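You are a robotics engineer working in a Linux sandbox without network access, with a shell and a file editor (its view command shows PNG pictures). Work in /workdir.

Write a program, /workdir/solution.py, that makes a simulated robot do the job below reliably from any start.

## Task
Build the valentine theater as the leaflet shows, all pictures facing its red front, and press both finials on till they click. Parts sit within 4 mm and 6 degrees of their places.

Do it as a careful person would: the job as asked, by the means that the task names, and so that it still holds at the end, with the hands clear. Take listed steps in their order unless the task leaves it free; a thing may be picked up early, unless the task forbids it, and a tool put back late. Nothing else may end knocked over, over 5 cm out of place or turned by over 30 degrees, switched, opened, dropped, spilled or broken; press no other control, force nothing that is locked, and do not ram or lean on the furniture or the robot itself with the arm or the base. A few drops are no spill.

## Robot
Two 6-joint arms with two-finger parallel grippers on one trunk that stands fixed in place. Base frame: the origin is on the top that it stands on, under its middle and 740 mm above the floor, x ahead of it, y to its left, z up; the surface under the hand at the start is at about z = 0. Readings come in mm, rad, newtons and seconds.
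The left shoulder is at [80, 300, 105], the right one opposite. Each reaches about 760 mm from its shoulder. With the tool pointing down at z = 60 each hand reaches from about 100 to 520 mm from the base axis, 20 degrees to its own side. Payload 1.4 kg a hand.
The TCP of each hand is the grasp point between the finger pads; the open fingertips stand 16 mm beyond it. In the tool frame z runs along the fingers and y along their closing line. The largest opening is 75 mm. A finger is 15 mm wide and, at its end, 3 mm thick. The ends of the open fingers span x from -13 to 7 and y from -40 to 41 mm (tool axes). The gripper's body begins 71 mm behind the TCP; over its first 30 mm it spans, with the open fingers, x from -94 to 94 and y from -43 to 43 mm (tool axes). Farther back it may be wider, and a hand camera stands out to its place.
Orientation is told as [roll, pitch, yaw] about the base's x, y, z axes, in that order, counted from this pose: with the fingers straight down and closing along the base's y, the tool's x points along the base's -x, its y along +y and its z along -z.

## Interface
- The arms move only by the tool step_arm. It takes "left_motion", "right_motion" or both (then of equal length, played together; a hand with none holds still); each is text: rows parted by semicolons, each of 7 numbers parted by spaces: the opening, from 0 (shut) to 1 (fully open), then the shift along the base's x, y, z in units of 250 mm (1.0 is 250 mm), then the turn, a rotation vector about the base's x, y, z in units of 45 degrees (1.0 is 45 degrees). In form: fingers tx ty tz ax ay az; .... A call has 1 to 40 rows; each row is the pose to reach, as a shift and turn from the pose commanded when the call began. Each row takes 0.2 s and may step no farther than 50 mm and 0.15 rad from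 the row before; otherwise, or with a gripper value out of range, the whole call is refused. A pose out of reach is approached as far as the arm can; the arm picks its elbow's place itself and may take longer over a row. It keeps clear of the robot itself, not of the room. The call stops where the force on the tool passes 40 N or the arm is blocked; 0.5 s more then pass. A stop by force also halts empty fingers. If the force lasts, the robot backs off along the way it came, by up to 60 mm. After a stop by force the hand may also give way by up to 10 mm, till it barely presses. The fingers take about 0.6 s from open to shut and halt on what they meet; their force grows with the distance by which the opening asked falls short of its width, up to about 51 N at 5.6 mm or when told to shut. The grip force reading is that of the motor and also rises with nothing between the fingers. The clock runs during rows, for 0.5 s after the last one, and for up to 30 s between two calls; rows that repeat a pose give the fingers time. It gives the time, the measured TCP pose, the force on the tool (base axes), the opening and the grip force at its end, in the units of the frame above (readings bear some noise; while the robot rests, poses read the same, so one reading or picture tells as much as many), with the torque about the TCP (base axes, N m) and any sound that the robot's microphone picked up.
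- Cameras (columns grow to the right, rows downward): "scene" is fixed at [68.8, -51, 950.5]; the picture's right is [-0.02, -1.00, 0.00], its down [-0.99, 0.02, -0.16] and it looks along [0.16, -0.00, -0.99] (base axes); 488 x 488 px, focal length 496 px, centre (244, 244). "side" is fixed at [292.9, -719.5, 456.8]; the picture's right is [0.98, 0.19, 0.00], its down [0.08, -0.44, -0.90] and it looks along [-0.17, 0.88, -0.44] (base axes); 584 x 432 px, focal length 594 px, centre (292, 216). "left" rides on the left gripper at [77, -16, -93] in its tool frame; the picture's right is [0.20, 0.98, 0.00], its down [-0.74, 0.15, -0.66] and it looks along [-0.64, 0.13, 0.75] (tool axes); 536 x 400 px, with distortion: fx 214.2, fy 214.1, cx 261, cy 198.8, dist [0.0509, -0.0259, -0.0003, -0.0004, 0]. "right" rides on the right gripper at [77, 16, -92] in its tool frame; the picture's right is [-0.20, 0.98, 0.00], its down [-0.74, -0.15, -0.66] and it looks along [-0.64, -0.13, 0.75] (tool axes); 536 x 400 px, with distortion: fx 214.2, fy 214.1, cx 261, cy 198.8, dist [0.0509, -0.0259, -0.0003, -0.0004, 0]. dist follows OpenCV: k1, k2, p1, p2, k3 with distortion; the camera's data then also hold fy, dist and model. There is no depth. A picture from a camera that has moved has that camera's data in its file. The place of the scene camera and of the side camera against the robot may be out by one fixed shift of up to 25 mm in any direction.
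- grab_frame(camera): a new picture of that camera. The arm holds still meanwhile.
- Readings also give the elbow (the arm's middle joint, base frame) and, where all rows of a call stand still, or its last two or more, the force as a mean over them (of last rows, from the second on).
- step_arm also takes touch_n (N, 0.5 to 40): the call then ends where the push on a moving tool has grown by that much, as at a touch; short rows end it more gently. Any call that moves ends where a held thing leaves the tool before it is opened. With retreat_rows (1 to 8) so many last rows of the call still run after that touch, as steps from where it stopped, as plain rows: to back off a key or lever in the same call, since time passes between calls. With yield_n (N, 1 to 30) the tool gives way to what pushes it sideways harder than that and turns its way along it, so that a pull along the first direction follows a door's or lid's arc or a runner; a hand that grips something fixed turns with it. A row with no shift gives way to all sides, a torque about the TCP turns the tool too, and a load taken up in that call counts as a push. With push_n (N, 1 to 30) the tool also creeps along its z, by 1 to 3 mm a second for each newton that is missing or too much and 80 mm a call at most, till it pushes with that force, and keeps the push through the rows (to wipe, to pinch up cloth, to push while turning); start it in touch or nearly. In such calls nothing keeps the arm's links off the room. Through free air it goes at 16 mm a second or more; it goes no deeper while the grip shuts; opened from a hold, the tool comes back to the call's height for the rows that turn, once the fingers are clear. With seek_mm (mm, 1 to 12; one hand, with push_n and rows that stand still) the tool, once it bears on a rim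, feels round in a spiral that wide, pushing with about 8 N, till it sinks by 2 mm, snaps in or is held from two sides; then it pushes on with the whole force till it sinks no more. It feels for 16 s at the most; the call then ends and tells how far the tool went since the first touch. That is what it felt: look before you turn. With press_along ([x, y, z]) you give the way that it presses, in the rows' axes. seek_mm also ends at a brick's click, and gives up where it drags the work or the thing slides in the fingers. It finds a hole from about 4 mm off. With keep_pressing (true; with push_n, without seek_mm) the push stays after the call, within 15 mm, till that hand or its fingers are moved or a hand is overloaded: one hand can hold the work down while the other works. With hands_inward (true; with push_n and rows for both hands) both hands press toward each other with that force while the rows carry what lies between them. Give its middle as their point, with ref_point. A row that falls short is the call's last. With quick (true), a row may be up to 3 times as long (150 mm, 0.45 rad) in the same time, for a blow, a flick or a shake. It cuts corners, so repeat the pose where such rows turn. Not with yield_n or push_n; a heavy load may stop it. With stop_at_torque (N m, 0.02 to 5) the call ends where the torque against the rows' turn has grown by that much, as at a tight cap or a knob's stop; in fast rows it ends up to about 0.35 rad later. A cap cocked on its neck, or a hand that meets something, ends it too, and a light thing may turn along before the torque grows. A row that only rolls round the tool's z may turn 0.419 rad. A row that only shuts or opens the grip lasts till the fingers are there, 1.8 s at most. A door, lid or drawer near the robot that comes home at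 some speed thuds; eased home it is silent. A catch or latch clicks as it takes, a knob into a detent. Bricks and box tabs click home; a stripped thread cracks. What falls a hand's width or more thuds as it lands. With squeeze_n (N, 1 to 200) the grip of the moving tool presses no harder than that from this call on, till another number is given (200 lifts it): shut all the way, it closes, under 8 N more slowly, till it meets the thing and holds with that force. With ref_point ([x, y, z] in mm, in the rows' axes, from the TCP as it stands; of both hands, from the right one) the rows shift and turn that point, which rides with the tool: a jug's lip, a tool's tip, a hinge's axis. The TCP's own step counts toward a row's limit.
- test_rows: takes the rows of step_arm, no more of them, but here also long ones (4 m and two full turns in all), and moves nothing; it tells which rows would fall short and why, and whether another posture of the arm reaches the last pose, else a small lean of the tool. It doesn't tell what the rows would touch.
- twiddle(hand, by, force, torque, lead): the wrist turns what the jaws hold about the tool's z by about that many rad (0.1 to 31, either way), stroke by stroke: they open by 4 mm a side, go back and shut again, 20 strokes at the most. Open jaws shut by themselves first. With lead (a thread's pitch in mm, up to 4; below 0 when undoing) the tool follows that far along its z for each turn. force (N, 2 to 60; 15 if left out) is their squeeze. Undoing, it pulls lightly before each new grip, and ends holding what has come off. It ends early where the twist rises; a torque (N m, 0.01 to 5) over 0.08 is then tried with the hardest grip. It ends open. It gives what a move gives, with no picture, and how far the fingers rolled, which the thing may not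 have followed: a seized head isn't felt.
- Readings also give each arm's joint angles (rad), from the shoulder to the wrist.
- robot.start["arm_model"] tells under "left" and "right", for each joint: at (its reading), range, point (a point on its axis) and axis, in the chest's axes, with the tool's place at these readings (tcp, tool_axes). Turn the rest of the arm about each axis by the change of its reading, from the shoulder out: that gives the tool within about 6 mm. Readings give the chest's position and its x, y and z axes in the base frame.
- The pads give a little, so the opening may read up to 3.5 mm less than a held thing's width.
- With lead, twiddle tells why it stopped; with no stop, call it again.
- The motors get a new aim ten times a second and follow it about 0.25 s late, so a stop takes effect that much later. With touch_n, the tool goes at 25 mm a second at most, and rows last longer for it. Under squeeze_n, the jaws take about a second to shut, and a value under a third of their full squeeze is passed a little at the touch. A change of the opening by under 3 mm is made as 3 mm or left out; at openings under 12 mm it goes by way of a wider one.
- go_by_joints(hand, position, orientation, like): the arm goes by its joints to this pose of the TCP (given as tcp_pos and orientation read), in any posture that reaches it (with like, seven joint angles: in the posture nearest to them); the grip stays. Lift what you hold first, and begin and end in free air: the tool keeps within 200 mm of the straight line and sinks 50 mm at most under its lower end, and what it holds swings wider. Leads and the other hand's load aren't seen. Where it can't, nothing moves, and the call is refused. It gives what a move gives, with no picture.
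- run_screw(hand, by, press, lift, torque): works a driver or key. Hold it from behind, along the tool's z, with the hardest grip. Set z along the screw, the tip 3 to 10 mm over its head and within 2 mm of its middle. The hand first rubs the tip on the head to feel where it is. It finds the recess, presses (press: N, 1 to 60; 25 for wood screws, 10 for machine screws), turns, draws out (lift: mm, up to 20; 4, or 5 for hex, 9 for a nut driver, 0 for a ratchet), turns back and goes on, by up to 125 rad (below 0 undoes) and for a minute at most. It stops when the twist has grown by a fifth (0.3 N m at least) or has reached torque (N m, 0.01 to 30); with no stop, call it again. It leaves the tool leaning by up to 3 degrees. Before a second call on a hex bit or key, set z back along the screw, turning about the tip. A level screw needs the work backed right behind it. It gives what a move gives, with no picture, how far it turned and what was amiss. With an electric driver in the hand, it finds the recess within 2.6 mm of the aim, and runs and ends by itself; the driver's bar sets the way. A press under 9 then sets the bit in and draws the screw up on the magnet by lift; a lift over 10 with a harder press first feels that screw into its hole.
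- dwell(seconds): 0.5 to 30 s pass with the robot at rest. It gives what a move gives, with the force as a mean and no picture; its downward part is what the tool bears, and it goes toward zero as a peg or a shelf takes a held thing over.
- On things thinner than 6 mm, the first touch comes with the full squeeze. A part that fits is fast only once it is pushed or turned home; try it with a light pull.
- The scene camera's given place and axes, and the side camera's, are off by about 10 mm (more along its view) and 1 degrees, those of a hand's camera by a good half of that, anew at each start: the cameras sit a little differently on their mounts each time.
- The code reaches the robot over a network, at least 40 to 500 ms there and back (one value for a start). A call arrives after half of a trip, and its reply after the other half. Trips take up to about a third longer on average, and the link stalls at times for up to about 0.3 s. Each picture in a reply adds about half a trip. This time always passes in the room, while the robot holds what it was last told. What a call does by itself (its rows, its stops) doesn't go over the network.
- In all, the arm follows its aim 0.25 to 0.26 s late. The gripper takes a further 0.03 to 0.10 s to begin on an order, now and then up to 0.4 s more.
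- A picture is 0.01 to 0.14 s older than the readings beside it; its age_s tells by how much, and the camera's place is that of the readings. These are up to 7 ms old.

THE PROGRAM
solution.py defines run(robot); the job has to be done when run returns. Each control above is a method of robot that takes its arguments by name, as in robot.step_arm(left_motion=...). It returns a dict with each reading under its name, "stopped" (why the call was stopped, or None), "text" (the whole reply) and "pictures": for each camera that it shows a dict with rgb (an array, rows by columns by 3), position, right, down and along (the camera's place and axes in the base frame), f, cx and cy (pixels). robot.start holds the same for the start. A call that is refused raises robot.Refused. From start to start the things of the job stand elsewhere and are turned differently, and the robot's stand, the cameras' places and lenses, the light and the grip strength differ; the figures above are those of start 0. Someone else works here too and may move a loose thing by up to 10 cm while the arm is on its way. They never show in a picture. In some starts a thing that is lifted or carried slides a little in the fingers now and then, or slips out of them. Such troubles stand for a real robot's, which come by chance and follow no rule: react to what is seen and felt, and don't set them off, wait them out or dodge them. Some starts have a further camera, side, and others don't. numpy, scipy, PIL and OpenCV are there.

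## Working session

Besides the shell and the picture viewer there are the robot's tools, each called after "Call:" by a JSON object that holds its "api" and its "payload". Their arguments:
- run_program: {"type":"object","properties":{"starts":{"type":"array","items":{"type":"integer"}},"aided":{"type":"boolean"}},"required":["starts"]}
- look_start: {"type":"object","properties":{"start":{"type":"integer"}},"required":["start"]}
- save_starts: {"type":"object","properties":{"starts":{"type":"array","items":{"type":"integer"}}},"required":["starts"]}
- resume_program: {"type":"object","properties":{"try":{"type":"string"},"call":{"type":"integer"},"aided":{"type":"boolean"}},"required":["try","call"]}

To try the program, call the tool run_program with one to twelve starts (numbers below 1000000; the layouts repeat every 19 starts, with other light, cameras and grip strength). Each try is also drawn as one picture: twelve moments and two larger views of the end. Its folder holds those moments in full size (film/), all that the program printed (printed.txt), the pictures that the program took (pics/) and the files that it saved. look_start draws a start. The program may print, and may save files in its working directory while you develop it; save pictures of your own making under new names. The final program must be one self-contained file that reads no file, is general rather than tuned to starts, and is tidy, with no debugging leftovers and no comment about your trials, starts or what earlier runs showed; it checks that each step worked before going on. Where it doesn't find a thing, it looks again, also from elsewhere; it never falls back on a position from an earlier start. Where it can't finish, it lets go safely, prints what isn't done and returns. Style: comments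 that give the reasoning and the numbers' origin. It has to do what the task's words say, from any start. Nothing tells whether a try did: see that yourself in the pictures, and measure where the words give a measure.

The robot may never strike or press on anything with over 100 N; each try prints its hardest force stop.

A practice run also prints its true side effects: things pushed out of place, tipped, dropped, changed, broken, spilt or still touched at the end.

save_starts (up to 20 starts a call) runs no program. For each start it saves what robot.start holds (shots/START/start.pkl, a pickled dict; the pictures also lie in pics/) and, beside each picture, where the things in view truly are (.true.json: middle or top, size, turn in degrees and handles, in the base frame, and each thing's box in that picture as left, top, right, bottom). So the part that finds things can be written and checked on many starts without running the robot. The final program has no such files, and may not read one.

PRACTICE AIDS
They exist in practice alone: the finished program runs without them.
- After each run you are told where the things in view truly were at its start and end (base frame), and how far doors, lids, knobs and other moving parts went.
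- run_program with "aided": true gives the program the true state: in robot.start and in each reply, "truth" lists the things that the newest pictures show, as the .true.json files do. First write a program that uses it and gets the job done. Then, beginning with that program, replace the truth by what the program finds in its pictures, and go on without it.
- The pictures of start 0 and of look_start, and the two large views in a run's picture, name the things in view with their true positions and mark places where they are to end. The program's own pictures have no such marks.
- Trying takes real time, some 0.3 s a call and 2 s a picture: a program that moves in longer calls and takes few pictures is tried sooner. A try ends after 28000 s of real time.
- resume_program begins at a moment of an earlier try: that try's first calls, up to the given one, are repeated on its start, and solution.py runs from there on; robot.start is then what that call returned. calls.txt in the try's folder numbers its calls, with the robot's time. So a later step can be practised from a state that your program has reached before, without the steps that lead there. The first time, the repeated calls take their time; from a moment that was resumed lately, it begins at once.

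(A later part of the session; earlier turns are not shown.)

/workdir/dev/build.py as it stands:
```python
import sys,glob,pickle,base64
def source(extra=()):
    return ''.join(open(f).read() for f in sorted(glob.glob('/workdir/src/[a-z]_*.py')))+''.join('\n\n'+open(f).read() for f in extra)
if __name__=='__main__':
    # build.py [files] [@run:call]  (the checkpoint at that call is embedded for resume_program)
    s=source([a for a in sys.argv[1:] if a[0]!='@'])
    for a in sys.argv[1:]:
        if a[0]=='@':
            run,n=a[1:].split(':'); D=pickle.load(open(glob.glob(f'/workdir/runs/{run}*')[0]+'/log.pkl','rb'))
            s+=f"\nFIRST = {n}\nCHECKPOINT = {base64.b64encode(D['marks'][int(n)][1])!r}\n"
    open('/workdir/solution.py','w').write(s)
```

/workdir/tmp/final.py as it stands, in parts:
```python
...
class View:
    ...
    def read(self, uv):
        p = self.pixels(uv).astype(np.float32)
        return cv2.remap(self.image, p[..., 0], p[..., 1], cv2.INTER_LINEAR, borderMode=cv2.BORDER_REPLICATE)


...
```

```bash
cd /workdir; rm -rf src_026; cp -r src src_026; python3 dev/final.py; wc solution.py; awk 'length>120' solution.py | wc -l; grep -n "say(\|mark(\|#dev\|truth\|open(\|pickle\|CALLS" solution.py; python3 -c "import ast;ast.parse(open('solution.py').read());print('ok')"; cp solution.py tmp/final_026.py; sed -n '/^def red_fronts/,/^class Eyes/p' solution.py; tail -32 solution.py
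```

```text
undefined set()
never read {'__init__', 'run', '_'}
attributes never read set()
2048 lines, longest 120 over 130: 0
  2048  14942 112226 solution.py
0
ok
def red_fronts(robot):
    """The red patches that may be the stage's front (33 x 164), each with its camera and its picture: first in
    the scene camera's picture of the start, then in a new one from each camera."""
    for camera in (None, *robot.start['pictures']):
        picture = (robot.grab_frame(camera=camera) if camera else robot.start)['pictures'][camera or 'scene']
        for front in red_plates(View(camera, picture), STAGE_TOP, (33, 164), (40, 620), (-480, 480), 4):
            yield camera or 'scene', picture, front


def find_board(belief, robot):
    """Lays the kit's model over a picture, at the red patch at which the rest of the kit fits, too."""
    start, best = robot.start, (0.35,)  # a right fit has a merit of over 0.45, a wrong one of under 0.3
    for camera, picture, front in red_fronts(robot):
        for name, (T, cov) in packed().items():
            belief.set(name, T, cov)
        view = View('scene camera', picture)  # whichever camera it is, it stands in for that one here
        told, T = view.T, inv(front @ shift(69, 0, 0)) @ view.T
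        # Tilting the camera about the board changes its picture little, shifting it much.
        belief.set(view.name, T, carry(T[:3, 3]) @ spread((5, 5, 20), (1.2, 1.2, 2.5)) @ carry(T[:3, 3]).T)
        merit = belief.see([view], names=['board', 'stage', 'wall_a', 'wall_b', *CARDS])[view.name][0]
        if merit > best[0]:
            best = merit, camera, told, dict(belief.value), belief.cov.copy()
        if merit > 0.45:
            break
    if len(best) == 1:
        raise Trouble('the theater kit is not in sight')
    _, camera, told, belief.value, belief.cov = best
    # The camera's told tilt is off by about a degree, which is worse than knowing that the table is level.
    T = belief.value['scene camera']
    R = rz(heading(T @ inv(told)))
    origin = pose(R, (*(T[:3, 3] - R @ told[:3, 3])[:2], 0))
    if camera != 'scene':
        belief.set('scene camera', origin @ View('scene', start['pictures']['scene']).T, spread(18, 1.3))
    # The figures below are the means and spreads of the arms' errors, as fitted to many camera poses.
    for hand in SIDE:
        belief.set(hand + ' base', origin @ FIRST_JOINT[hand] @ pose(rot((0, -0.02, 0)), (0, 0, -1.6)),
                   spread((16, 16, 2), (0.25, 0.3, 1.3)))
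        belief.set(hand + ' joints', (0, 0.008, -0.004, 0, 0, 0.014),
                   np.diag(np.array([0.001, 0.007, 0.007, 0.033, 0.02, 0.016]) ** 2))
        belief.set(hand + ' slack', np.zeros(6), SLACK)
        mount = inv(tool_reading(start, hand)) @ View(hand, start['pictures'][hand]).T
        belief.set(hand + ' camera', shift(-3, 0, 4) @ mount, spread(7, 0.9))

class Eyes:
    def build(self, part):
        """Tells whether the part got to its seat."""
        for _ in range(12):
            if part in self.built or part not in (*LOOSE, *self.belief.value):
                break
            try:
                self.advance(part)
            except Trouble as trouble:
                self.report(trouble)
                self.back_off()
        return part in self.built

    @staticmethod
    def report(trouble):
        print(f'Setback: {trouble}.')


def run(robot):
    job = Job(robot)
    try:
        job.prepare()
        # Up to the roof, each part would shut out the one before it.  The last four stand by themselves, so one
        # that can't be got at is tried again when the others are out of its way.
        for part in STEPS + STEPS[-4:]:
            if not job.build(part) and 'roof' not in job.built:
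                break
        job.clear_away()
    except Trouble as trouble:
        job.report(trouble)
    missing = [part for part in STEPS if part not in job.built]
    print('Not in place: ' + ', '.join(missing) if missing else 'The theater is built.')
```

Call:
{"api": "run_program", "payload": {"starts": [124,125,126,127,128,129,130,131,132,133,134,135]}}

```text
start 124: the program ran to its end; ended at 1217 s after 709 calls; force stops 0; side effects: none; picture: runs/026_start124/film.png
truly, at the start (base frame, mm): grooved side wall middle [417.0, 190.0, 76.0], turned -90.0 degrees; grooved side wall middle [417.0, 270.0, 76.0], turned -90.0 degrees; red scenery card middle [393.0, -155.0, 60.0], turned -90.0 degrees; pink scenery card middle [317.0, -155.0, 60.0], turned -90.0 degrees; green scenery card middle [469.0, -155.0, 60.0], turned -90.0 degrees; yellow scenery card middle [355.0, -155.0, 60.0], turned -90.0 degrees; blue scenery card middle [434.0, -155.0, 60.0], turned -90.0 degrees; theater roof middle [257.0, 240.0, 17.0], turned -90.0 degrees; gold heart crest middle [245.0, -222.0, 35.0], turned -90.0 degrees; cat actor figure middle [245.0, -148.0, 43.0], turned -90.0 degrees; gold finial middle [259.0, -106.0, 16.0], turned -107.0 degrees; gold finial middle [218.0, -85.0, 23.0], turned -90.0 degrees; tea towel middle [343.0, 477.0, 22.0], its own corners [[479.0, 491.0, 1.0], [359.0, 539.0, 1.0], [216.0, 393.0, 1.0], [323.0, 530.0, 30.0]], 20% lying open; theater stage middle [343.0, 40.0, 16.0], turned -90.0 degrees; theater board middle [345.0, 40.0, 10.0], turned -90.0 degrees; theater leaflet middle [612.0, 39.0, 133.0], turned -90.0 degrees
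truly, at the end (base frame, mm): grooved side wall middle [355.0, -24.0, 82.0], turned 90.0 degrees; grooved side wall middle [355.0, 103.0, 82.0], turned -90.0 degrees; red scenery card middle [311.0, 40.0, 80.0], turned -90.0 degrees; pink scenery card middle [333.0, 40.0, 80.0], turned -90.0 degrees; green scenery card middle [355.0, 40.0, 80.0], turned -90.0 degrees; yellow scenery card middle [377.0, 40.0, 80.0], turned -90.0 degrees; blue scenery card middle [399.0, 40.0, 80.0], turned -90.0 degrees; theater roof middle [355.0, 40.0, 146.0], turned -90.0 degrees; gold heart crest middle [355.0, 39.0, 169.0], turned -90.0 degrees; cat actor figure middle [275.0, 9.0, 49.0], turned -91.0 degrees; gold finial middle [355.0, 106.0, 157.0], turned -145.0 degrees; gold finial middle [355.0, -27.0, 157.0], turned -163.0 degrees; tea towel middle [343.0, 477.0, 22.0], its own corners [[479.0, 491.0, 1.0], [359.0, 539.0, 1.0], [216.0, 393.0, 1.0], [323.0, 530.0, 30.0]], 20% lying open
The theater is built.

start 125: the program ran to its end; ended at 1205 s after 760 calls; force stops 0; side effects: none; picture: runs/026_start125/film.png
truly, at the start (base frame, mm): grooved side wall middle [417.0, 240.0, 76.0], turned -90.0 degrees; grooved side wall middle [417.0, 320.0, 76.0], turned -90.0 degrees; red scenery card middle [393.0, -105.0, 60.0], turned -90.0 degrees; pink scenery card middle [317.0, -105.0, 60.0], turned -90.0 degrees; green scenery card middle [469.0, -105.0, 60.0], turned -90.0 degrees; yellow scenery card middle [355.0, -105.0, 60.0], turned -90.0 degrees; blue scenery card middle [434.0, -105.0, 60.0], turned -90.0 degrees; theater roof middle [257.0, 290.0, 17.0], turned -90.0 degrees; gold heart crest middle [245.0, -172.0, 35.0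], turned -90.0 degrees; cat actor figure middle [245.0, -98.0, 43.0], turned -90.0 degrees; gold finial middle [270.0, -35.0, 23.0], turned -90.0 degrees; gold finial middle [218.0, -35.0, 23.0], turned -90.0 degrees; theater stage middle [343.0, 90.0, 16.0], turned -90.0 degrees; theater board middle [345.0, 90.0, 10.0], turned -90.0 degrees; tea towel middle [343.0, 527.0, 22.0], its own corners [[479.0, 541.0, 1.0], [359.0, 589.0, 1.0], [216.0, 443.0, 1.0], [323.0, 580.0, 30.0]], 20% lying open; theater leaflet middle [610.0, 90.0, 133.0], turned -90.0 degrees
truly, at the end (base frame, mm): grooved side wall middle [355.0, 27.0, 82.0], turned 90.0 degrees; grooved side wall middle [356.0, 154.0, 82.0], turned -90.0 degrees; red scenery card middle [311.0, 91.0, 80.0], turned -90.0 degrees; pink scenery card middle [334.0, 91.0, 80.0], turned -90.0 degrees; green scenery card middle [356.0, 91.0, 80.0], turned -90.0 degrees; yellow scenery card middle [378.0, 91.0, 80.0], turned -90.0 degrees; blue scenery card middle [400.0, 91.0, 80.0], turned -90.0 degrees; theater roof middle [355.0, 90.0, 146.0], turned -90.0 degrees; gold heart crest middle [355.0, 90.0, 169.0], turned -90.0 degrees; cat actor figure middle [275.0, 59.0, 49.0], turned -90.0 degrees; gold finial middle [356.0, 156.0, 157.0], turned 180.0 degrees; gold finial middle [355.0, 24.0, 157.0], turned -168.0 degrees; tea towel middle [343.0, 527.0, 22.0], its own corners [[479.0, 541.0, 1.0], [359.0, 589.0, 1.0], [216.0, 443.0, 1.0], [323.0, 580.0, 30.0]], 20% lying open
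Setback: the cat stops 16 mm above its place.
The theater is built.

start 126: the program ran to its end; ended at 1234 s after 674 calls; force stops 0; side effects: none; picture: runs/026_start126/film.png
truly, at the start (base frame, mm): grooved side wall middle [417.0, 190.0, 76.0], turned -90.0 degrees; grooved side wall middle [417.0, 270.0, 76.0], turned -90.0 degrees; red scenery card middle [393.0, -155.0, 60.0], turned -90.0 degrees; pink scenery card middle [317.0, -155.0, 60.0], turned -90.0 degrees; green scenery card middle [469.0, -155.0, 60.0], turned -90.0 degrees; yellow scenery card middle [355.0, -155.0, 60.0], turned -90.0 degrees; blue scenery card middle [434.0, -155.0, 60.0], turned -90.0 degrees; theater roof middle [257.0, 240.0, 17.0], turned -90.0 degrees; gold heart crest middle [245.0, -222.0, 35.0], turned -90.0 degrees; cat actor figure middle [245.0, -148.0, 43.0], turned -90.0 degrees; gold finial middle [270.0, -85.0, 23.0], turned -90.0 degrees; gold finial middle [218.0, -85.0, 23.0], turned -90.0 degrees; tea towel middle [343.0, 477.0, 22.0], its own corners [[479.0, 491.0, 1.0], [359.0, 539.0, 1.0], [216.0, 393.0, 1.0], [323.0, 530.0, 30.0]], 20% lying open; theater stage middle [343.0, 40.0, 16.0], turned -90.0 degrees; theater board middle [345.0, 40.0, 10.0], turned -90.0 degrees; theater leaflet middle [610.0, 40.0, 133.0], turned -90.0 degrees
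truly, at the end (base frame, mm): grooved side wall middle [355.0, -24.0, 82.0], turned 90.0 degrees; grooved side wall middle [355.0, 104.0, 82.0], turned -90.0 degrees; red scenery card middle [311.0, 40.0, 80.0], turned -90.0 degrees; pink scenery card middle [333.0, 40.0, 80.0], turned -90.0 degrees; green scenery card middle [355.0, 40.0, 80.0], turned -90.0 degrees; yellow scenery card middle [377.0, 40.0, 80.0], turned -90.0 degrees; blue scenery card middle [399.0, 40.0, 80.0], turned -90.0 degrees; theater roof middle [354.0, 40.0, 146.0], turned -90.0 degrees; gold heart crest middle [354.0, 40.0, 169.0], turned -90.0 degrees; cat actor figure middle [275.0, 9.0, 49.0], turned -90.0 degrees; gold finial middle [355.0, 106.0, 157.0], turned -93.0 degrees; gold finial middle [355.0, -27.0, 157.0], turned -163.0 degrees; tea towel middle [343.0, 477.0, 22.0], its own corners [[479.0, 491.0, 1.0], [359.0, 539.0, 1.0], [216.0, 393.0, 1.0], [323.0, 530.0, 30.0]], 20% lying open
The theater is built.

start 127: the program ran to its end; ended at 525 s after 222 calls; force stops 0; side effects: none; picture: runs/026_start127/film.png
truly, at the start (base frame, mm): grooved side wall middle [367.0, 140.0, 76.0], turned -90.0 degrees; grooved side wall middle [367.0, 220.0, 76.0], turned -90.0 degrees; red scenery card middle [343.0, -205.0, 60.0], turned -90.0 degrees; pink scenery card middle [267.0, -205.0, 60.0], turned -90.0 degrees; green scenery card middle [419.0, -205.0, 60.0], turned -90.0 degrees; yellow scenery card middle [305.0, -205.0, 60.0], turned -90.0 degrees; blue scenery card middle [384.0, -205.0, 60.0], turned -90.0 degrees; theater roof middle [207.0, 190.0, 17.0], turned -90.0 degrees; gold heart crest middle [195.0, -272.0, 35.0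], turned -90.0 degrees; cat actor figure middle [195.0, -198.0, 43.0], turned -90.0 degrees; gold finial middle [220.0, -135.0, 23.0], turned -90.0 degrees; gold finial middle [168.0, -135.0, 23.0], turned -90.0 degrees; tea towel middle [293.0, 427.0, 22.0], its own corners [[429.0, 441.0, 1.0], [309.0, 489.0, 1.0], [166.0, 343.0, 1.0], [273.0, 480.0, 30.0]], 20% lying open; theater stage middle [293.0, -10.0, 16.0], turned -90.0 degrees; theater board middle [295.0, -10.0, 10.0], turned -90.0 degrees; theater leaflet middle [560.0, -10.0, 133.0], turned -90.0 degrees
truly, at the end (base frame, mm): grooved side wall middle [413.0, -47.0, 26.0], turned -179.0 degrees; grooved side wall middle [367.0, 220.0, 76.0], turned -90.0 degrees; red scenery card middle [343.0, -205.0, 60.0], turned -90.0 degrees; pink scenery card middle [267.0, -205.0, 60.0], turned -90.0 degrees; green scenery card middle [419.0, -205.0, 60.0], turned -90.0 degrees; yellow scenery card middle [305.0, -205.0, 60.0], turned -90.0 degrees; blue scenery card middle [384.0, -205.0, 60.0], turned -90.0 degrees; theater roof middle [207.0, 190.0, 17.0], turned -90.0 degrees; gold heart crest middle [195.0, -272.0, 35.0], turned -90.0 degrees; cat actor figure middle [195.0, -198.0, 43.0], turned -90.0 degrees; gold finial middle [220.0, -135.0, 23.0], turned -90.0 degrees; gold finial middle [168.0, -135.0, 23.0], turned -90.0 degrees; tea towel middle [293.0, 427.0, 22.0], its own corners [[429.0, 441.0, 1.0], [309.0, 489.0, 1.0], [166.0, 343.0, 1.0], [273.0, 480.0, 30.0]], 20% lying open
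Setback: the fingers closed to 0 mm on the wall_a.
Setback: the fingers closed to 0 mm on the wall_a.
Setback: the fingers closed to 0 mm on the wall_a.
Setback: the fingers closed to 0 mm on the wall_a.
Setback: the fingers closed to 0 mm on the wall_a.
Setback: the fingers closed to 0 mm on the wall_a.
Setback: the fingers closed to 0 mm on the wall_a.
Setback: the fingers closed to 0 mm on the wall_a.
Setback: the fingers closed to 0 mm on the wall_a.
Setback: the fingers closed to 0 mm on the wall_a.
Setback: the fingers closed to 0 mm on the wall_a.
Not in place: wall_a, wall_b, blue, yellow, green, pink, curtain, roof, finial_a, finial_b, cat, heart

start 128: the program ran to its end; ended at 1136 s after 693 calls; force stops 0; side effects: none; picture: runs/026_start128/film.png
truly, at the start (base frame, mm): grooved side wall middle [417.0, 240.0, 76.0], turned -90.0 degrees; grooved side wall middle [417.0, 320.0, 76.0], turned -90.0 degrees; red scenery card middle [393.0, -105.0, 60.0], turned -90.0 degrees; pink scenery card middle [317.0, -105.0, 60.0], turned -90.0 degrees; green scenery card middle [469.0, -105.0, 60.0], turned -90.0 degrees; yellow scenery card middle [355.0, -105.0, 60.0], turned -90.0 degrees; blue scenery card middle [434.0, -105.0, 60.0], turned -90.0 degrees; theater roof middle [257.0, 290.0, 17.0], turned -90.0 degrees; gold heart crest middle [245.0, -172.0, 35.0], turned -90.0 degrees; cat actor figure middle [245.0, -98.0, 43.0], turned -90.0 degrees; gold finial middle [270.0, -35.0, 23.0], turned -90.0 degrees; gold finial middle [218.0, -35.0, 23.0], turned -90.0 degrees; theater stage middle [343.0, 90.0, 16.0], turned -90.0 degrees; theater board middle [345.0, 90.0, 10.0], turned -90.0 degrees; tea towel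 middle [343.0, 527.0, 22.0], its own corners [[479.0, 541.0, 1.0], [359.0, 589.0, 1.0], [216.0, 443.0, 1.0], [323.0, 580.0, 30.0]], 20% lying open; theater leaflet middle [610.0, 90.0, 133.0], turned -90.0 degrees
truly, at the end (base frame, mm): grooved side wall middle [355.0, 27.0, 82.0], turned 90.0 degrees; grooved side wall middle [356.0, 154.0, 82.0], turned -90.0 degrees; red scenery card middle [311.0, 91.0, 80.0], turned -90.0 degrees; pink scenery card middle [334.0, 91.0, 80.0], turned -90.0 degrees; green scenery card middle [356.0, 91.0, 80.0], turned -90.0 degrees; yellow scenery card middle [378.0, 91.0, 80.0], turned -90.0 degrees; blue scenery card middle [400.0, 91.0, 80.0], turned -90.0 degrees; theater roof middle [355.0, 90.0, 146.0], turned -90.0 degrees; gold heart crest middle [356.0, 91.0, 169.0], turned -90.0 degrees; cat actor figure middle [275.0, 59.0, 49.0], turned -90.0 degrees; gold finial middle [356.0, 157.0, 157.0], turned -56.0 degrees; gold finial middle [355.0, 24.0, 157.0], turned -82.0 degrees; tea towel middle [343.0, 527.0, 22.0], its own corners [[479.0, 541.0, 1.0], [359.0, 589.0, 1.0], [216.0, 443.0, 1.0], [323.0, 580.0, 30.0]], 20% lying open
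The theater is built.

start 129: the program ran to its end; ended at 1203 s after 753 calls; force stops 0; side effects: none; picture: runs/026_start129/film.png
truly, at the start (base frame, mm): grooved side wall middle [417.0, 190.0, 76.0], turned -90.0 degrees; grooved side wall middle [417.0, 270.0, 76.0], turned -90.0 degrees; red scenery card middle [393.0, -155.0, 60.0], turned -90.0 degrees; pink scenery card middle [317.0, -155.0, 60.0], turned -90.0 degrees; green scenery card middle [469.0, -155.0, 60.0], turned -90.0 degrees; yellow scenery card middle [355.0, -155.0, 60.0], turned -90.0 degrees; blue scenery card middle [434.0, -155.0, 60.0], turned -90.0 degrees; theater roof middle [257.0, 240.0, 17.0], turned -90.0 degrees; gold heart crest middle [245.0, -222.0, 35.0], turned -90.0 degrees; cat actor figure middle [245.0, -148.0, 43.0], turned -90.0 degrees; gold finial middle [270.0, -85.0, 23.0], turned -90.0 degrees; gold finial middle [218.0, -85.0, 23.0], turned -90.0 degrees; tea towel middle [343.0, 477.0, 22.0], its own corners [[479.0, 491.0, 1.0], [359.0, 539.0, 1.0], [216.0, 393.0, 1.0], [323.0, 530.0, 30.0]], 20% lying open; theater stage middle [343.0, 40.0, 16.0], turned -90.0 degrees; theater board middle [345.0, 40.0, 10.0], turned -90.0 degrees; theater leaflet middle [610.0, 40.0, 133.0], turned -90.0 degrees
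truly, at the end (base frame, mm): grooved side wall middle [355.0, -24.0, 82.0], turned 90.0 degrees; grooved side wall middle [356.0, 104.0, 82.0], turned -90.0 degrees; red scenery card middle [312.0, 40.0, 80.0], turned -90.0 degrees; pink scenery card middle [333.0, 40.0, 80.0], turned -90.0 degrees; green scenery card middle [356.0, 40.0, 80.0], turned -90.0 degrees; yellow scenery card middle [377.0, 40.0, 80.0], turned -90.0 degrees; blue scenery card middle [400.0, 40.0, 80.0], turned -90.0 degrees; theater roof middle [355.0, 40.0, 146.0], turned -90.0 degrees; gold heart crest middle [355.0, 39.0, 169.0], turned -90.0 degrees; cat actor figure middle [275.0, 9.0, 49.0], turned -91.0 degrees; gold finial middle [356.0, 106.0, 157.0], turned -88.0 degrees; gold finial middle [355.0, -26.0, 157.0], turned 177.0 degrees; tea towel middle [343.0, 477.0, 22.0], its own corners [[479.0, 491.0, 1.0], [359.0, 539.0, 1.0], [216.0, 393.0, 1.0], [323.0, 530.0, 30.0]], 20% lying open
Setback: the roof is not where it was seen.
The theater is built.

start 130: the program ran to its end; ended at 1201 s after 754 calls; force stops 0; side effects: none; picture: runs/026_start130/film.png
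truly, at the start (base frame, mm): grooved side wall middle [367.0, 140.0, 76.0], turned -90.0 degrees; grooved side wall middle [367.0, 220.0, 76.0], turned -90.0 degrees; red scenery card middle [343.0, -205.0, 60.0], turned -90.0 degrees; pink scenery card middle [267.0, -205.0, 60.0], turned -90.0 degrees; green scenery card middle [419.0, -205.0, 60.0], turned -90.0 degrees; yellow scenery card middle [305.0, -205.0, 60.0], turned -90.0 degrees; blue scenery card middle [384.0, -205.0, 60.0], turned -90.0 degrees; theater roof middle [207.0, 190.0, 17.0], turned -90.0 degrees; gold heart crest middle [195.0, -272.0, 35.0], turned -90.0 degrees; cat actor figure middle [195.0, -198.0, 43.0], turned -90.0 degrees; gold finial middle [220.0, -135.0, 23.0], turned -90.0 degrees; gold finial middle [168.0, -135.0, 23.0], turned -90.0 degrees; tea towel middle [293.0, 427.0, 22.0], its own corners [[429.0, 441.0, 1.0], [309.0, 489.0, 1.0], [166.0, 343.0, 1.0], [273.0, 480.0, 30.0]], 20% lying open; theater stage middle [293.0, -10.0, 16.0], turned -90.0 degrees; theater board middle [295.0, -10.0, 10.0], turned -90.0 degrees; theater leaflet middle [560.0, -10.0, 133.0], turned -90.0 degrees
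truly, at the end (base frame, mm): grooved side wall middle [305.0, -74.0, 82.0], turned 90.0 degrees; grooved side wall middle [305.0, 54.0, 82.0], turned -90.0 degrees; red scenery card middle [262.0, -11.0, 80.0], turned -90.0 degrees; pink scenery card middle [283.0, -11.0, 80.0], turned -90.0 degrees; green scenery card middle [305.0, -11.0, 80.0], turned -90.0 degrees; yellow scenery card middle [328.0, -11.0, 80.0], turned -90.0 degrees; blue scenery card middle [349.0, -11.0, 80.0], turned -90.0 degrees; theater roof middle [305.0, -10.0, 146.0], turned -90.0 degrees; gold heart crest middle [305.0, -11.0, 169.0], turned -90.0 degrees; cat actor figure middle [225.0, -41.0, 49.0], turned -90.0 degrees; gold finial middle [305.0, 56.0, 157.0], turned 166.0 degrees; gold finial middle [305.0, -77.0, 157.0], turned -63.0 degrees; tea towel middle [293.0, 427.0, 22.0], its own corners [[429.0, 441.0, 1.0], [309.0, 489.0, 1.0], [166.0, 343.0, 1.0], [273.0, 480.0, 30.0]], 20% lying open
Setback: the right hand was stopped: out of reach.
The theater is built.

start 131: the program ran to its end; ended at 1138 s after 686 calls; force stops 0; side effects: none; picture: runs/026_start131/film.png
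truly, at the start (base frame, mm): grooved side wall middle [417.0, 190.0, 76.0], turned -90.0 degrees; grooved side wall middle [417.0, 270.0, 76.0], turned -90.0 degrees; red scenery card middle [393.0, -155.0, 60.0], turned -90.0 degrees; pink scenery card middle [317.0, -155.0, 60.0], turned -90.0 degrees; green scenery card middle [469.0, -155.0, 60.0], turned -90.0 degrees; yellow scenery card middle [355.0, -155.0, 60.0], turned -90.0 degrees; blue scenery card middle [434.0, -155.0, 60.0], turned -90.0 degrees; theater roof middle [257.0, 240.0, 17.0], turned -90.0 degrees; gold heart crest middle [245.0, -222.0, 35.0], turned -90.0 degrees; cat actor figure middle [245.0, -148.0, 43.0], turned -90.0 degrees; gold finial middle [270.0, -85.0, 23.0], turned -90.0 degrees; gold finial middle [218.0, -85.0, 23.0], turned -90.0 degrees; tea towel middle [343.0, 477.0, 22.0], its own corners [[479.0, 491.0, 1.0], [359.0, 539.0, 1.0], [216.0, 393.0, 1.0], [323.0, 530.0, 30.0]], 20% lying open; theater stage middle [343.0, 40.0, 16.0], turned -90.0 degrees; theater board middle [345.0, 40.0, 10.0], turned -90.0 degrees; theater leaflet middle [610.0, 40.0, 133.0], turned -90.0 degrees
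truly, at the end (base frame, mm): grooved side wall middle [355.0, -24.0, 82.0], turned 90.0 degrees; grooved side wall middle [355.0, 104.0, 82.0], turned -90.0 degrees; red scenery card middle [311.0, 41.0, 80.0], turned -90.0 degrees; pink scenery card middle [333.0, 41.0, 80.0], turned -90.0 degrees; green scenery card middle [355.0, 41.0, 80.0], turned -90.0 degrees; yellow scenery card middle [377.0, 41.0, 80.0], turned -90.0 degrees; blue scenery card middle [399.0, 41.0, 80.0], turned -90.0 degrees; theater roof middle [355.0, 40.0, 146.0], turned -90.0 degrees; gold heart crest middle [355.0, 40.0, 169.0], turned -90.0 degrees; cat actor figure middle [275.0, 9.0, 49.0], turned -90.0 degrees; gold finial middle [355.0, 107.0, 157.0], turned -94.0 degrees; gold finial middle [355.0, -26.0, 157.0], turned -174.0 degrees; tea towel middle [343.0, 477.0, 22.0], its own corners [[479.0, 491.0, 1.0], [359.0, 539.0, 1.0], [216.0, 393.0, 1.0], [323.0, 530.0, 30.0]], 20% lying open
The theater is built.

start 132: the program ran to its end; ended at 9773 s after 6444 calls; force stops 0; side effects: none; picture: runs/026_start132/film.png
truly, at the start (base frame, mm): grooved side wall middle [367.0, 140.0, 76.0], turned -90.0 degrees; grooved side wall middle [367.0, 220.0, 76.0], turned -90.0 degrees; red scenery card middle [343.0, -205.0, 60.0], turned -90.0 degrees; pink scenery card middle [267.0, -205.0, 60.0], turned -90.0 degrees; green scenery card middle [419.0, -205.0, 60.0], turned -90.0 degrees; yellow scenery card middle [305.0, -205.0, 60.0], turned -90.0 degrees; blue scenery card middle [384.0, -205.0, 60.0], turned -90.0 degrees; theater roof middle [207.0, 190.0, 17.0], turned -90.0 degrees; gold heart crest middle [195.0, -272.0, 35.0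], turned -90.0 degrees; cat actor figure middle [195.0, -198.0, 43.0], turned -90.0 degrees; gold finial middle [220.0, -135.0, 23.0], turned -90.0 degrees; gold finial middle [168.0, -135.0, 23.0], turned -90.0 degrees; tea towel middle [293.0, 427.0, 22.0], its own corners [[429.0, 441.0, 1.0], [309.0, 489.0, 1.0], [166.0, 343.0, 1.0], [273.0, 480.0, 30.0]], 20% lying open; theater stage middle [293.0, -10.0, 16.0], turned -90.0 degrees; theater board middle [295.0, -10.0, 10.0], turned -90.0 degrees; theater leaflet middle [560.0, -10.0, 133.0], turned -90.0 degrees
truly, at the end (base frame, mm): grooved side wall middle [279.0, -62.0, 88.0], turned 83.0 degrees; grooved side wall middle [370.0, 217.0, 76.0], turned -89.0 degrees; red scenery card middle [350.0, -211.0, 60.0], turned -90.0 degrees; pink scenery card middle [269.0, -207.0, 60.0], turned -90.0 degrees; green scenery card middle [421.0, -208.0, 60.0], turned -90.0 degrees; yellow scenery card middle [307.0, -207.0, 60.0], turned -90.0 degrees; blue scenery card middle [387.0, -208.0, 60.0], turned -90.0 degrees; theater roof middle [211.0, 188.0, 17.0], turned -90.0 degrees; gold heart crest middle [198.0, -274.0, 35.0], turned -90.0 degrees; cat actor figure middle [198.0, -200.0, 43.0], turned -90.0 degrees; gold finial middle [224.0, -137.0, 23.0], turned -90.0 degrees; gold finial middle [172.0, -137.0, 23.0], turned -90.0 degrees; tea towel middle [293.0, 427.0, 22.0], its own corners [[429.0, 441.0, 1.0], [309.0, 489.0, 1.0], [166.0, 343.0, 1.0], [273.0, 480.0, 30.0]], 20% lying open
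Setback: the wall_b doesn't go into its place.
Setback: the wall_b doesn't go into its place.
Setback: the wall_b doesn't go into its place.
Setback: the wall_b doesn't go into its place.
Setback: the wall_b doesn't go into its place.
Setback: the wall_b doesn't go into its place.
Setback: the wall_b doesn't go into its place.
Setback: the wall_b doesn't go into its place.
Setback: the wall_b doesn't go into its place.
Setback: the wall_b doesn't go into its place.
Setback: the wall_b doesn't go into its place.
Setback: the wall_b doesn't go into its place.
Setback: the wall_b doesn't go into its place.
Setback: the wall_b doesn't go into its place.
Setback: the wall_b doesn't go into its place.
Setback: the wall_b doesn't go into its place.
Setback: the wall_b doesn't go into its place.
Setback: the wall_b doesn't go into its place.
Setback: the wall_b doesn't go into its place.
Setback: the wall_b doesn't go into its place.
Setback: the wall_b doesn't go into its place.
Setback: the wall_b doesn't go into its place.
Setback: the wall_b doesn't go into its place.
Setback: the wall_b doesn't go into its place.
Setback: the wall_b doesn't go into its place.
Setback: the wall_b doesn't go into its place.
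Setback: the wall_b doesn't go into its place.
Setback: the wall_b doesn't go into its place.
Setback: the wall_b doesn't go into its place.
Setback: the wall_b doesn't go into its place.
Setback: the wall_b doesn't go into its place.
Setback: the wall_b doesn't go into its place.
Setback: the wall_b doesn't go into its place.
Setback: the wall_b doesn't go into its place.
Setback: the wall_b doesn't go into its place.
Setback: the wall_b doesn't go into its place.
Not in place: wall_b, blue, yellow, green, pink, curtain, roof, finial_a, finial_b, cat, heart

start 133: the program ran to its end; ended at 1434 s after 801 calls; force stops 0; side effects: none; picture: runs/026_start133/film.png
truly, at the start (base frame, mm): grooved side wall middle [367.0, 140.0, 76.0], turned -90.0 degrees; grooved side wall middle [367.0, 220.0, 76.0], turned -90.0 degrees; red scenery card middle [343.0, -205.0, 60.0], turned -90.0 degrees; pink scenery card middle [267.0, -205.0, 60.0], turned -90.0 degrees; green scenery card middle [419.0, -205.0, 60.0], turned -90.0 degrees; yellow scenery card middle [305.0, -205.0, 60.0], turned -90.0 degrees; blue scenery card middle [384.0, -205.0, 60.0], turned -90.0 degrees; theater roof middle [207.0, 190.0, 17.0], turned -90.0 degrees; gold heart crest middle [195.0, -272.0, 35.0], turned -90.0 degrees; cat actor figure middle [195.0, -198.0, 43.0], turned -90.0 degrees; gold finial middle [236.0, -154.0, 16.0], turned 153.0 degrees; gold finial middle [153.0, -138.0, 16.0], turned 109.0 degrees; tea towel middle [293.0, 427.0, 22.0], its own corners [[429.0, 441.0, 1.0], [309.0, 489.0, 1.0], [166.0, 343.0, 1.0], [273.0, 480.0, 30.0]], 20% lying open; theater stage middle [293.0, -10.0, 16.0], turned -90.0 degrees; theater board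 middle [295.0, -10.0, 10.0], turned -90.0 degrees; theater leaflet middle [560.0, -10.0, 133.0], turned -90.0 degrees
truly, at the end (base frame, mm): grooved side wall middle [306.0, -73.0, 82.0], turned 90.0 degrees; grooved side wall middle [306.0, 54.0, 82.0], turned -90.0 degrees; red scenery card middle [262.0, -10.0, 80.0], turned -90.0 degrees; pink scenery card middle [284.0, -10.0, 80.0], turned -90.0 degrees; green scenery card middle [306.0, -10.0, 80.0], turned -90.0 degrees; yellow scenery card middle [327.0, -10.0, 80.0], turned -90.0 degrees; blue scenery card middle [350.0, -10.0, 80.0], turned -90.0 degrees; theater roof middle [306.0, -10.0, 146.0], turned -90.0 degrees; gold heart crest middle [306.0, -11.0, 169.0], turned -90.0 degrees; cat actor figure middle [225.0, -41.0, 49.0], turned -90.0 degrees; gold finial middle [306.0, -76.0, 157.0], turned -175.0 degrees; gold finial middle [306.0, 56.0, 157.0], turned 179.0 degrees; tea towel middle [293.0, 427.0, 22.0], its own corners [[429.0, 441.0, 1.0], [309.0, 489.0, 1.0], [166.0, 343.0, 1.0], [273.0, 480.0, 30.0]], 20% lying open
The theater is built.

start 134: the program ran to its end; ended at 1515 s after 762 calls; force stops 1, the hardest at 42 N; side effects: none; picture: runs/026_start134/film.png
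truly, at the start (base frame, mm): grooved side wall middle [417.0, 190.0, 76.0], turned -90.0 degrees; grooved side wall middle [417.0, 270.0, 76.0], turned -90.0 degrees; red scenery card middle [393.0, -155.0, 60.0], turned -90.0 degrees; pink scenery card middle [317.0, -155.0, 60.0], turned -90.0 degrees; green scenery card middle [470.0, -155.0, 60.0], turned -90.0 degrees; yellow scenery card middle [355.0, -155.0, 60.0], turned -90.0 degrees; blue scenery card middle [434.0, -155.0, 60.0], turned -90.0 degrees; theater roof middle [235.0, 289.0, 17.0], turned -24.0 degrees; gold heart crest middle [245.0, -222.0, 35.0], turned -90.0 degrees; cat actor figure middle [245.0, -148.0, 43.0], turned -90.0 degrees; gold finial middle [288.0, -99.0, 16.0], turned -139.0 degrees; gold finial middle [218.0, -85.0, 23.0], turned -90.0 degrees; tea towel middle [343.0, 477.0, 22.0], its own corners [[479.0, 491.0, 1.0], [359.0, 539.0, 1.0], [216.0, 393.0, 1.0], [323.0, 530.0, 30.0]], 20% lying open; theater stage middle [343.0, 40.0, 16.0], turned -90.0 degrees; theater board middle [345.0, 40.0, 10.0], turned -90.0 degrees; theater leaflet middle [611.0, 31.0, 133.0], turned -90.0 degrees
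truly, at the end (base frame, mm): grooved side wall middle [355.0, -23.0, 82.0], turned 90.0 degrees; grooved side wall middle [355.0, 104.0, 82.0], turned -90.0 degrees; red scenery card middle [312.0, 40.0, 80.0], turned -90.0 degrees; pink scenery card middle [333.0, 40.0, 80.0], turned -90.0 degrees; green scenery card middle [356.0, 40.0, 80.0], turned -90.0 degrees; yellow scenery card middle [377.0, 40.0, 80.0], turned -90.0 degrees; blue scenery card middle [399.0, 40.0, 80.0], turned -90.0 degrees; theater roof middle [355.0, 41.0, 146.0], turned -90.0 degrees; gold heart crest middle [355.0, 41.0, 169.0], turned -90.0 degrees; cat actor figure middle [275.0, 9.0, 49.0], turned -90.0 degrees; gold finial middle [355.0, 106.0, 157.0], turned 176.0 degrees; gold finial middle [355.0, -26.0, 157.0], turned -168.0 degrees; tea towel middle [343.0, 477.0, 22.0], its own corners [[479.0, 491.0, 1.0], [359.0, 539.0, 1.0], [216.0, 393.0, 1.0], [323.0, 530.0, 30.0]], 20% lying open
Setback: the right hand was stopped: stopped in row 36 (right hand): the force on the tool passed its limit at 42 N (the readings are from after the stop); the commanded pose is now the measured one.
The theater is built.

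start 135: the program ran to its end; ended at 1401 s after 743 calls; force stops 0; side effects: none; picture: runs/026_start135/film.png
truly, at the start (base frame, mm): grooved side wall middle [571.0, 193.0, 76.0], turned -135.0 degrees; grooved side wall middle [627.0, 250.0, 76.0], turned -135.0 degrees; red scenery card middle [310.0, -34.0, 60.0], turned -135.0 degrees; pink scenery card middle [256.0, 20.0, 60.0], turned -135.0 degrees; green scenery card middle [364.0, -88.0, 60.0], turned -135.0 degrees; yellow scenery card middle [283.0, -7.0, 60.0], turned -135.0 degrees; blue scenery card middle [339.0, -63.0, 60.0], turned -135.0 degrees; theater roof middle [464.0, 431.0, 16.0], turned 119.0 degrees; gold heart crest middle [158.0, 23.0, 35.0], turned -135.0 degrees; cat actor figure middle [210.0, 76.0, 43.0], turned -135.0 degrees; gold finial middle [272.0, 103.0, 23.0], turned -135.0 degrees; gold finial middle [235.0, 139.0, 23.0], turned -135.0 degrees; theater stage middle [412.0, 139.0, 16.0], turned -135.0 degrees; theater board middle [414.0, 138.0, 10.0], turned -135.0 degrees; tea towel middle [721.0, 448.0, 22.0], its own corners [[828.0, 362.0, 1.0], [777.0, 481.0, 1.0], [572.0, 478.0, 1.0], [745.0, 500.0, 30.0]], 20% lying open; theater leaflet middle [601.0, -49.0, 133.0], turned -135.0 degrees
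truly, at the end (base frame, mm): grooved side wall middle [376.0, 85.0, 82.0], turned 45.0 degrees; grooved side wall middle [466.0, 175.0, 82.0], turned -135.0 degrees; red scenery card middle [390.0, 162.0, 80.0], turned -135.0 degrees; pink scenery card middle [406.0, 147.0, 80.0], turned -135.0 degrees; green scenery card middle [422.0, 131.0, 80.0], turned -135.0 degrees; yellow scenery card middle [437.0, 115.0, 80.0], turned -135.0 degrees; blue scenery card middle [453.0, 100.0, 80.0], turned -135.0 degrees; theater roof middle [421.0, 130.0, 146.0], turned 45.0 degrees; gold heart crest middle [421.0, 130.0, 169.0], turned -135.0 degrees; cat actor figure middle [342.0, 165.0, 49.0], turned -135.0 degrees; gold finial middle [468.0, 177.0, 157.0], turned -133.0 degrees; gold finial middle [374.0, 83.0, 157.0], turned -132.0 degrees; theater leaflet middle [601.0, -49.0, 133.0], turned -135.0 degrees; theater stage middle [413.0, 139.0, 16.0], turned -135.0 degrees
The theater is built.
```

View /workdir/runs/026_start127/film.png

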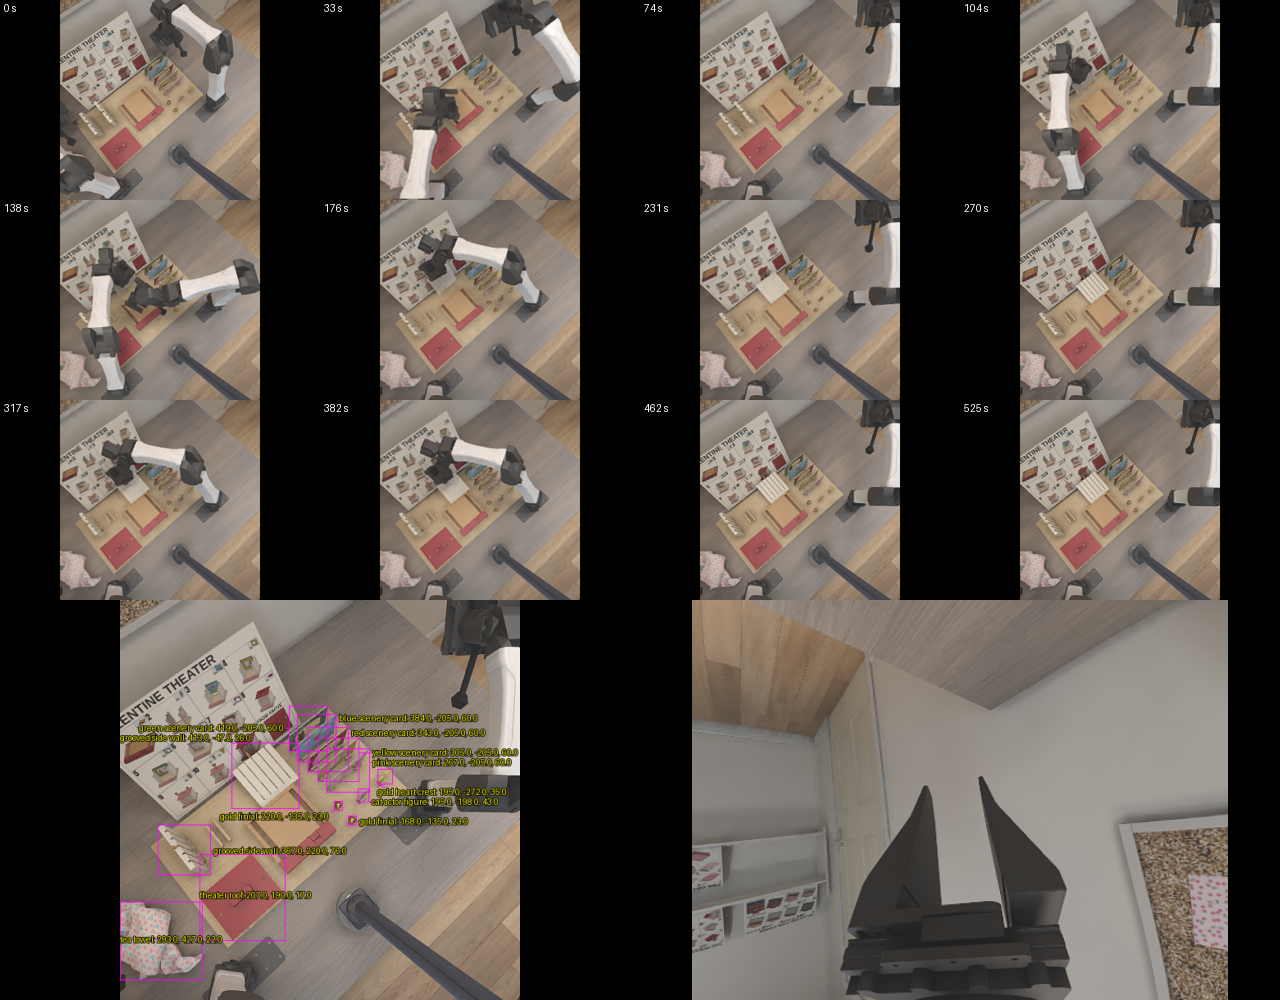

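View /workdir/runs/026_start132/film.png

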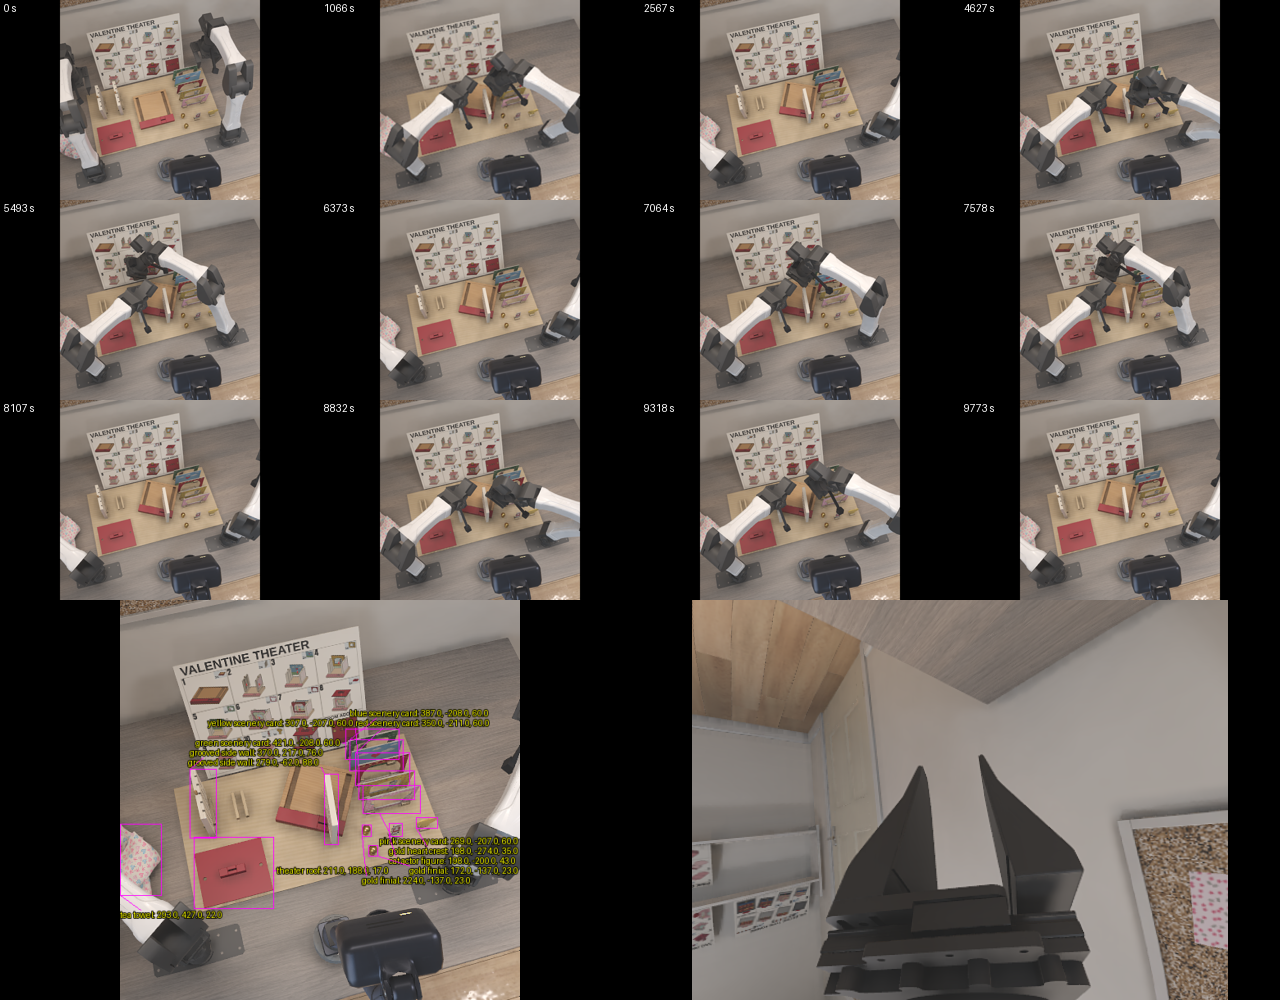

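```bash
cd /workdir; ls runs/026_start127 runs/026_start127/pics | head -60; cut -c1-150 runs/026_start127/calls.txt | sed -n 1,80p
```

```text
runs/026_start127:
calls.txt
film
film.png
pics
printed.txt
solution.py

runs/026_start127/pics:
000_left.json
000_left.png
000_right.json
000_right.png
000_scene.json
000_scene.png
000_side.json
000_side.png
006_left.json
006_left.png
008_left.json
008_left.png
011_left.json
011_left.png
014_left.json
014_left.png
020_right.json
020_right.png
022_right.json
022_right.png
025_right.json
025_right.png
028_right.json
028_right.png
031_scene.json
031_scene.png
035_left.json
035_left.png
038_left.json
038_left.png
044_left.json
044_left.png
049_left.json
049_left.png
050_right.json
050_right.png
058_left.json
058_left.png
059_right.json
059_right.png
072_left.json
072_left.png
073_right.json
073_right.png
077_scene.json
077_scene.png
080_right.json
080_right.png
089_right.json
089_right.png
104_scene.json
1 3.6 s step_arm
2 7.3 s step_arm
3 13.4 s step_arm
4 13.6 s grab_frame
5 17.9 s step_arm
6 18.1 s grab_frame
7 24.6 s step_arm
8 24.8 s grab_frame
9 33.0 s step_arm
10 33.1 s grab_frame
11 42.2 s step_arm
12 43.6 s step_arm
13 48.3 s step_arm
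14 48.4 s grab_frame
15 52.9 s step_arm
16 53.0 s grab_frame
17 59.4 s step_arm
18 59.5 s grab_frame
19 66.7 s step_arm
20 66.8 s grab_frame
21 73.7 s step_arm
22 73.9 s grab_frame
23 84.7 s step_arm
24 85.6 s step_arm
25 85.7 s grab_frame
26 87.7 s step_arm
27 88.5 s step_arm
28 88.6 s grab_frame
29 90.5 s step_arm
30 91.3 s step_arm
31 92.8 s step_arm
32 94.6 s step_arm
33 94.8 s grab_frame
34 103.9 s step_arm
35 114.9 s step_arm
36 115.0 s grab_frame
37 115.2 s grab_frame
38 120.6 s step_arm
39 121.4 s step_arm
40 122.2 s step_arm
41 123.1 s step_arm
42 123.9 s step_arm
43 124.8 s step_arm
44 124.9 s grab_frame
45 125.1 s grab_frame
46 130.7 s step_arm
47 131.5 s step_arm
48 132.4 s step_arm
49 133.2 s step_arm
50 134.1 s step_arm
51 134.9 s step_arm
52 135.7 s step_arm
53 136.5 s step_arm
54 138.0 s step_arm
55 139.8 s step_arm
56 139.9 s grab_frame
57 140.2 s grab_frame
58 150.5 s step_arm
59 155.9 s step_arm
60 156.1 s grab_frame
61 165.4 s step_arm
62 165.5 s grab_frame
63 167.6 s step_arm
64 168.4 s step_arm
65 169.3 s step_arm
66 170.1 s step_arm
67 171.3 s step_arm
68 172.2 s step_arm
69 173.0 s step_arm
70 173.8 s step_arm
71 174.0 s grab_frame
72 175.9 s step_arm
73 176.8 s step_arm
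74 177.6 s step_arm
75 178.5 s step_arm
76 179.7 s step_arm
77 180.5 s step_arm
78 182.0 s step_arm
79 183.0 s step_arm
80 184.4 s step_arm
```

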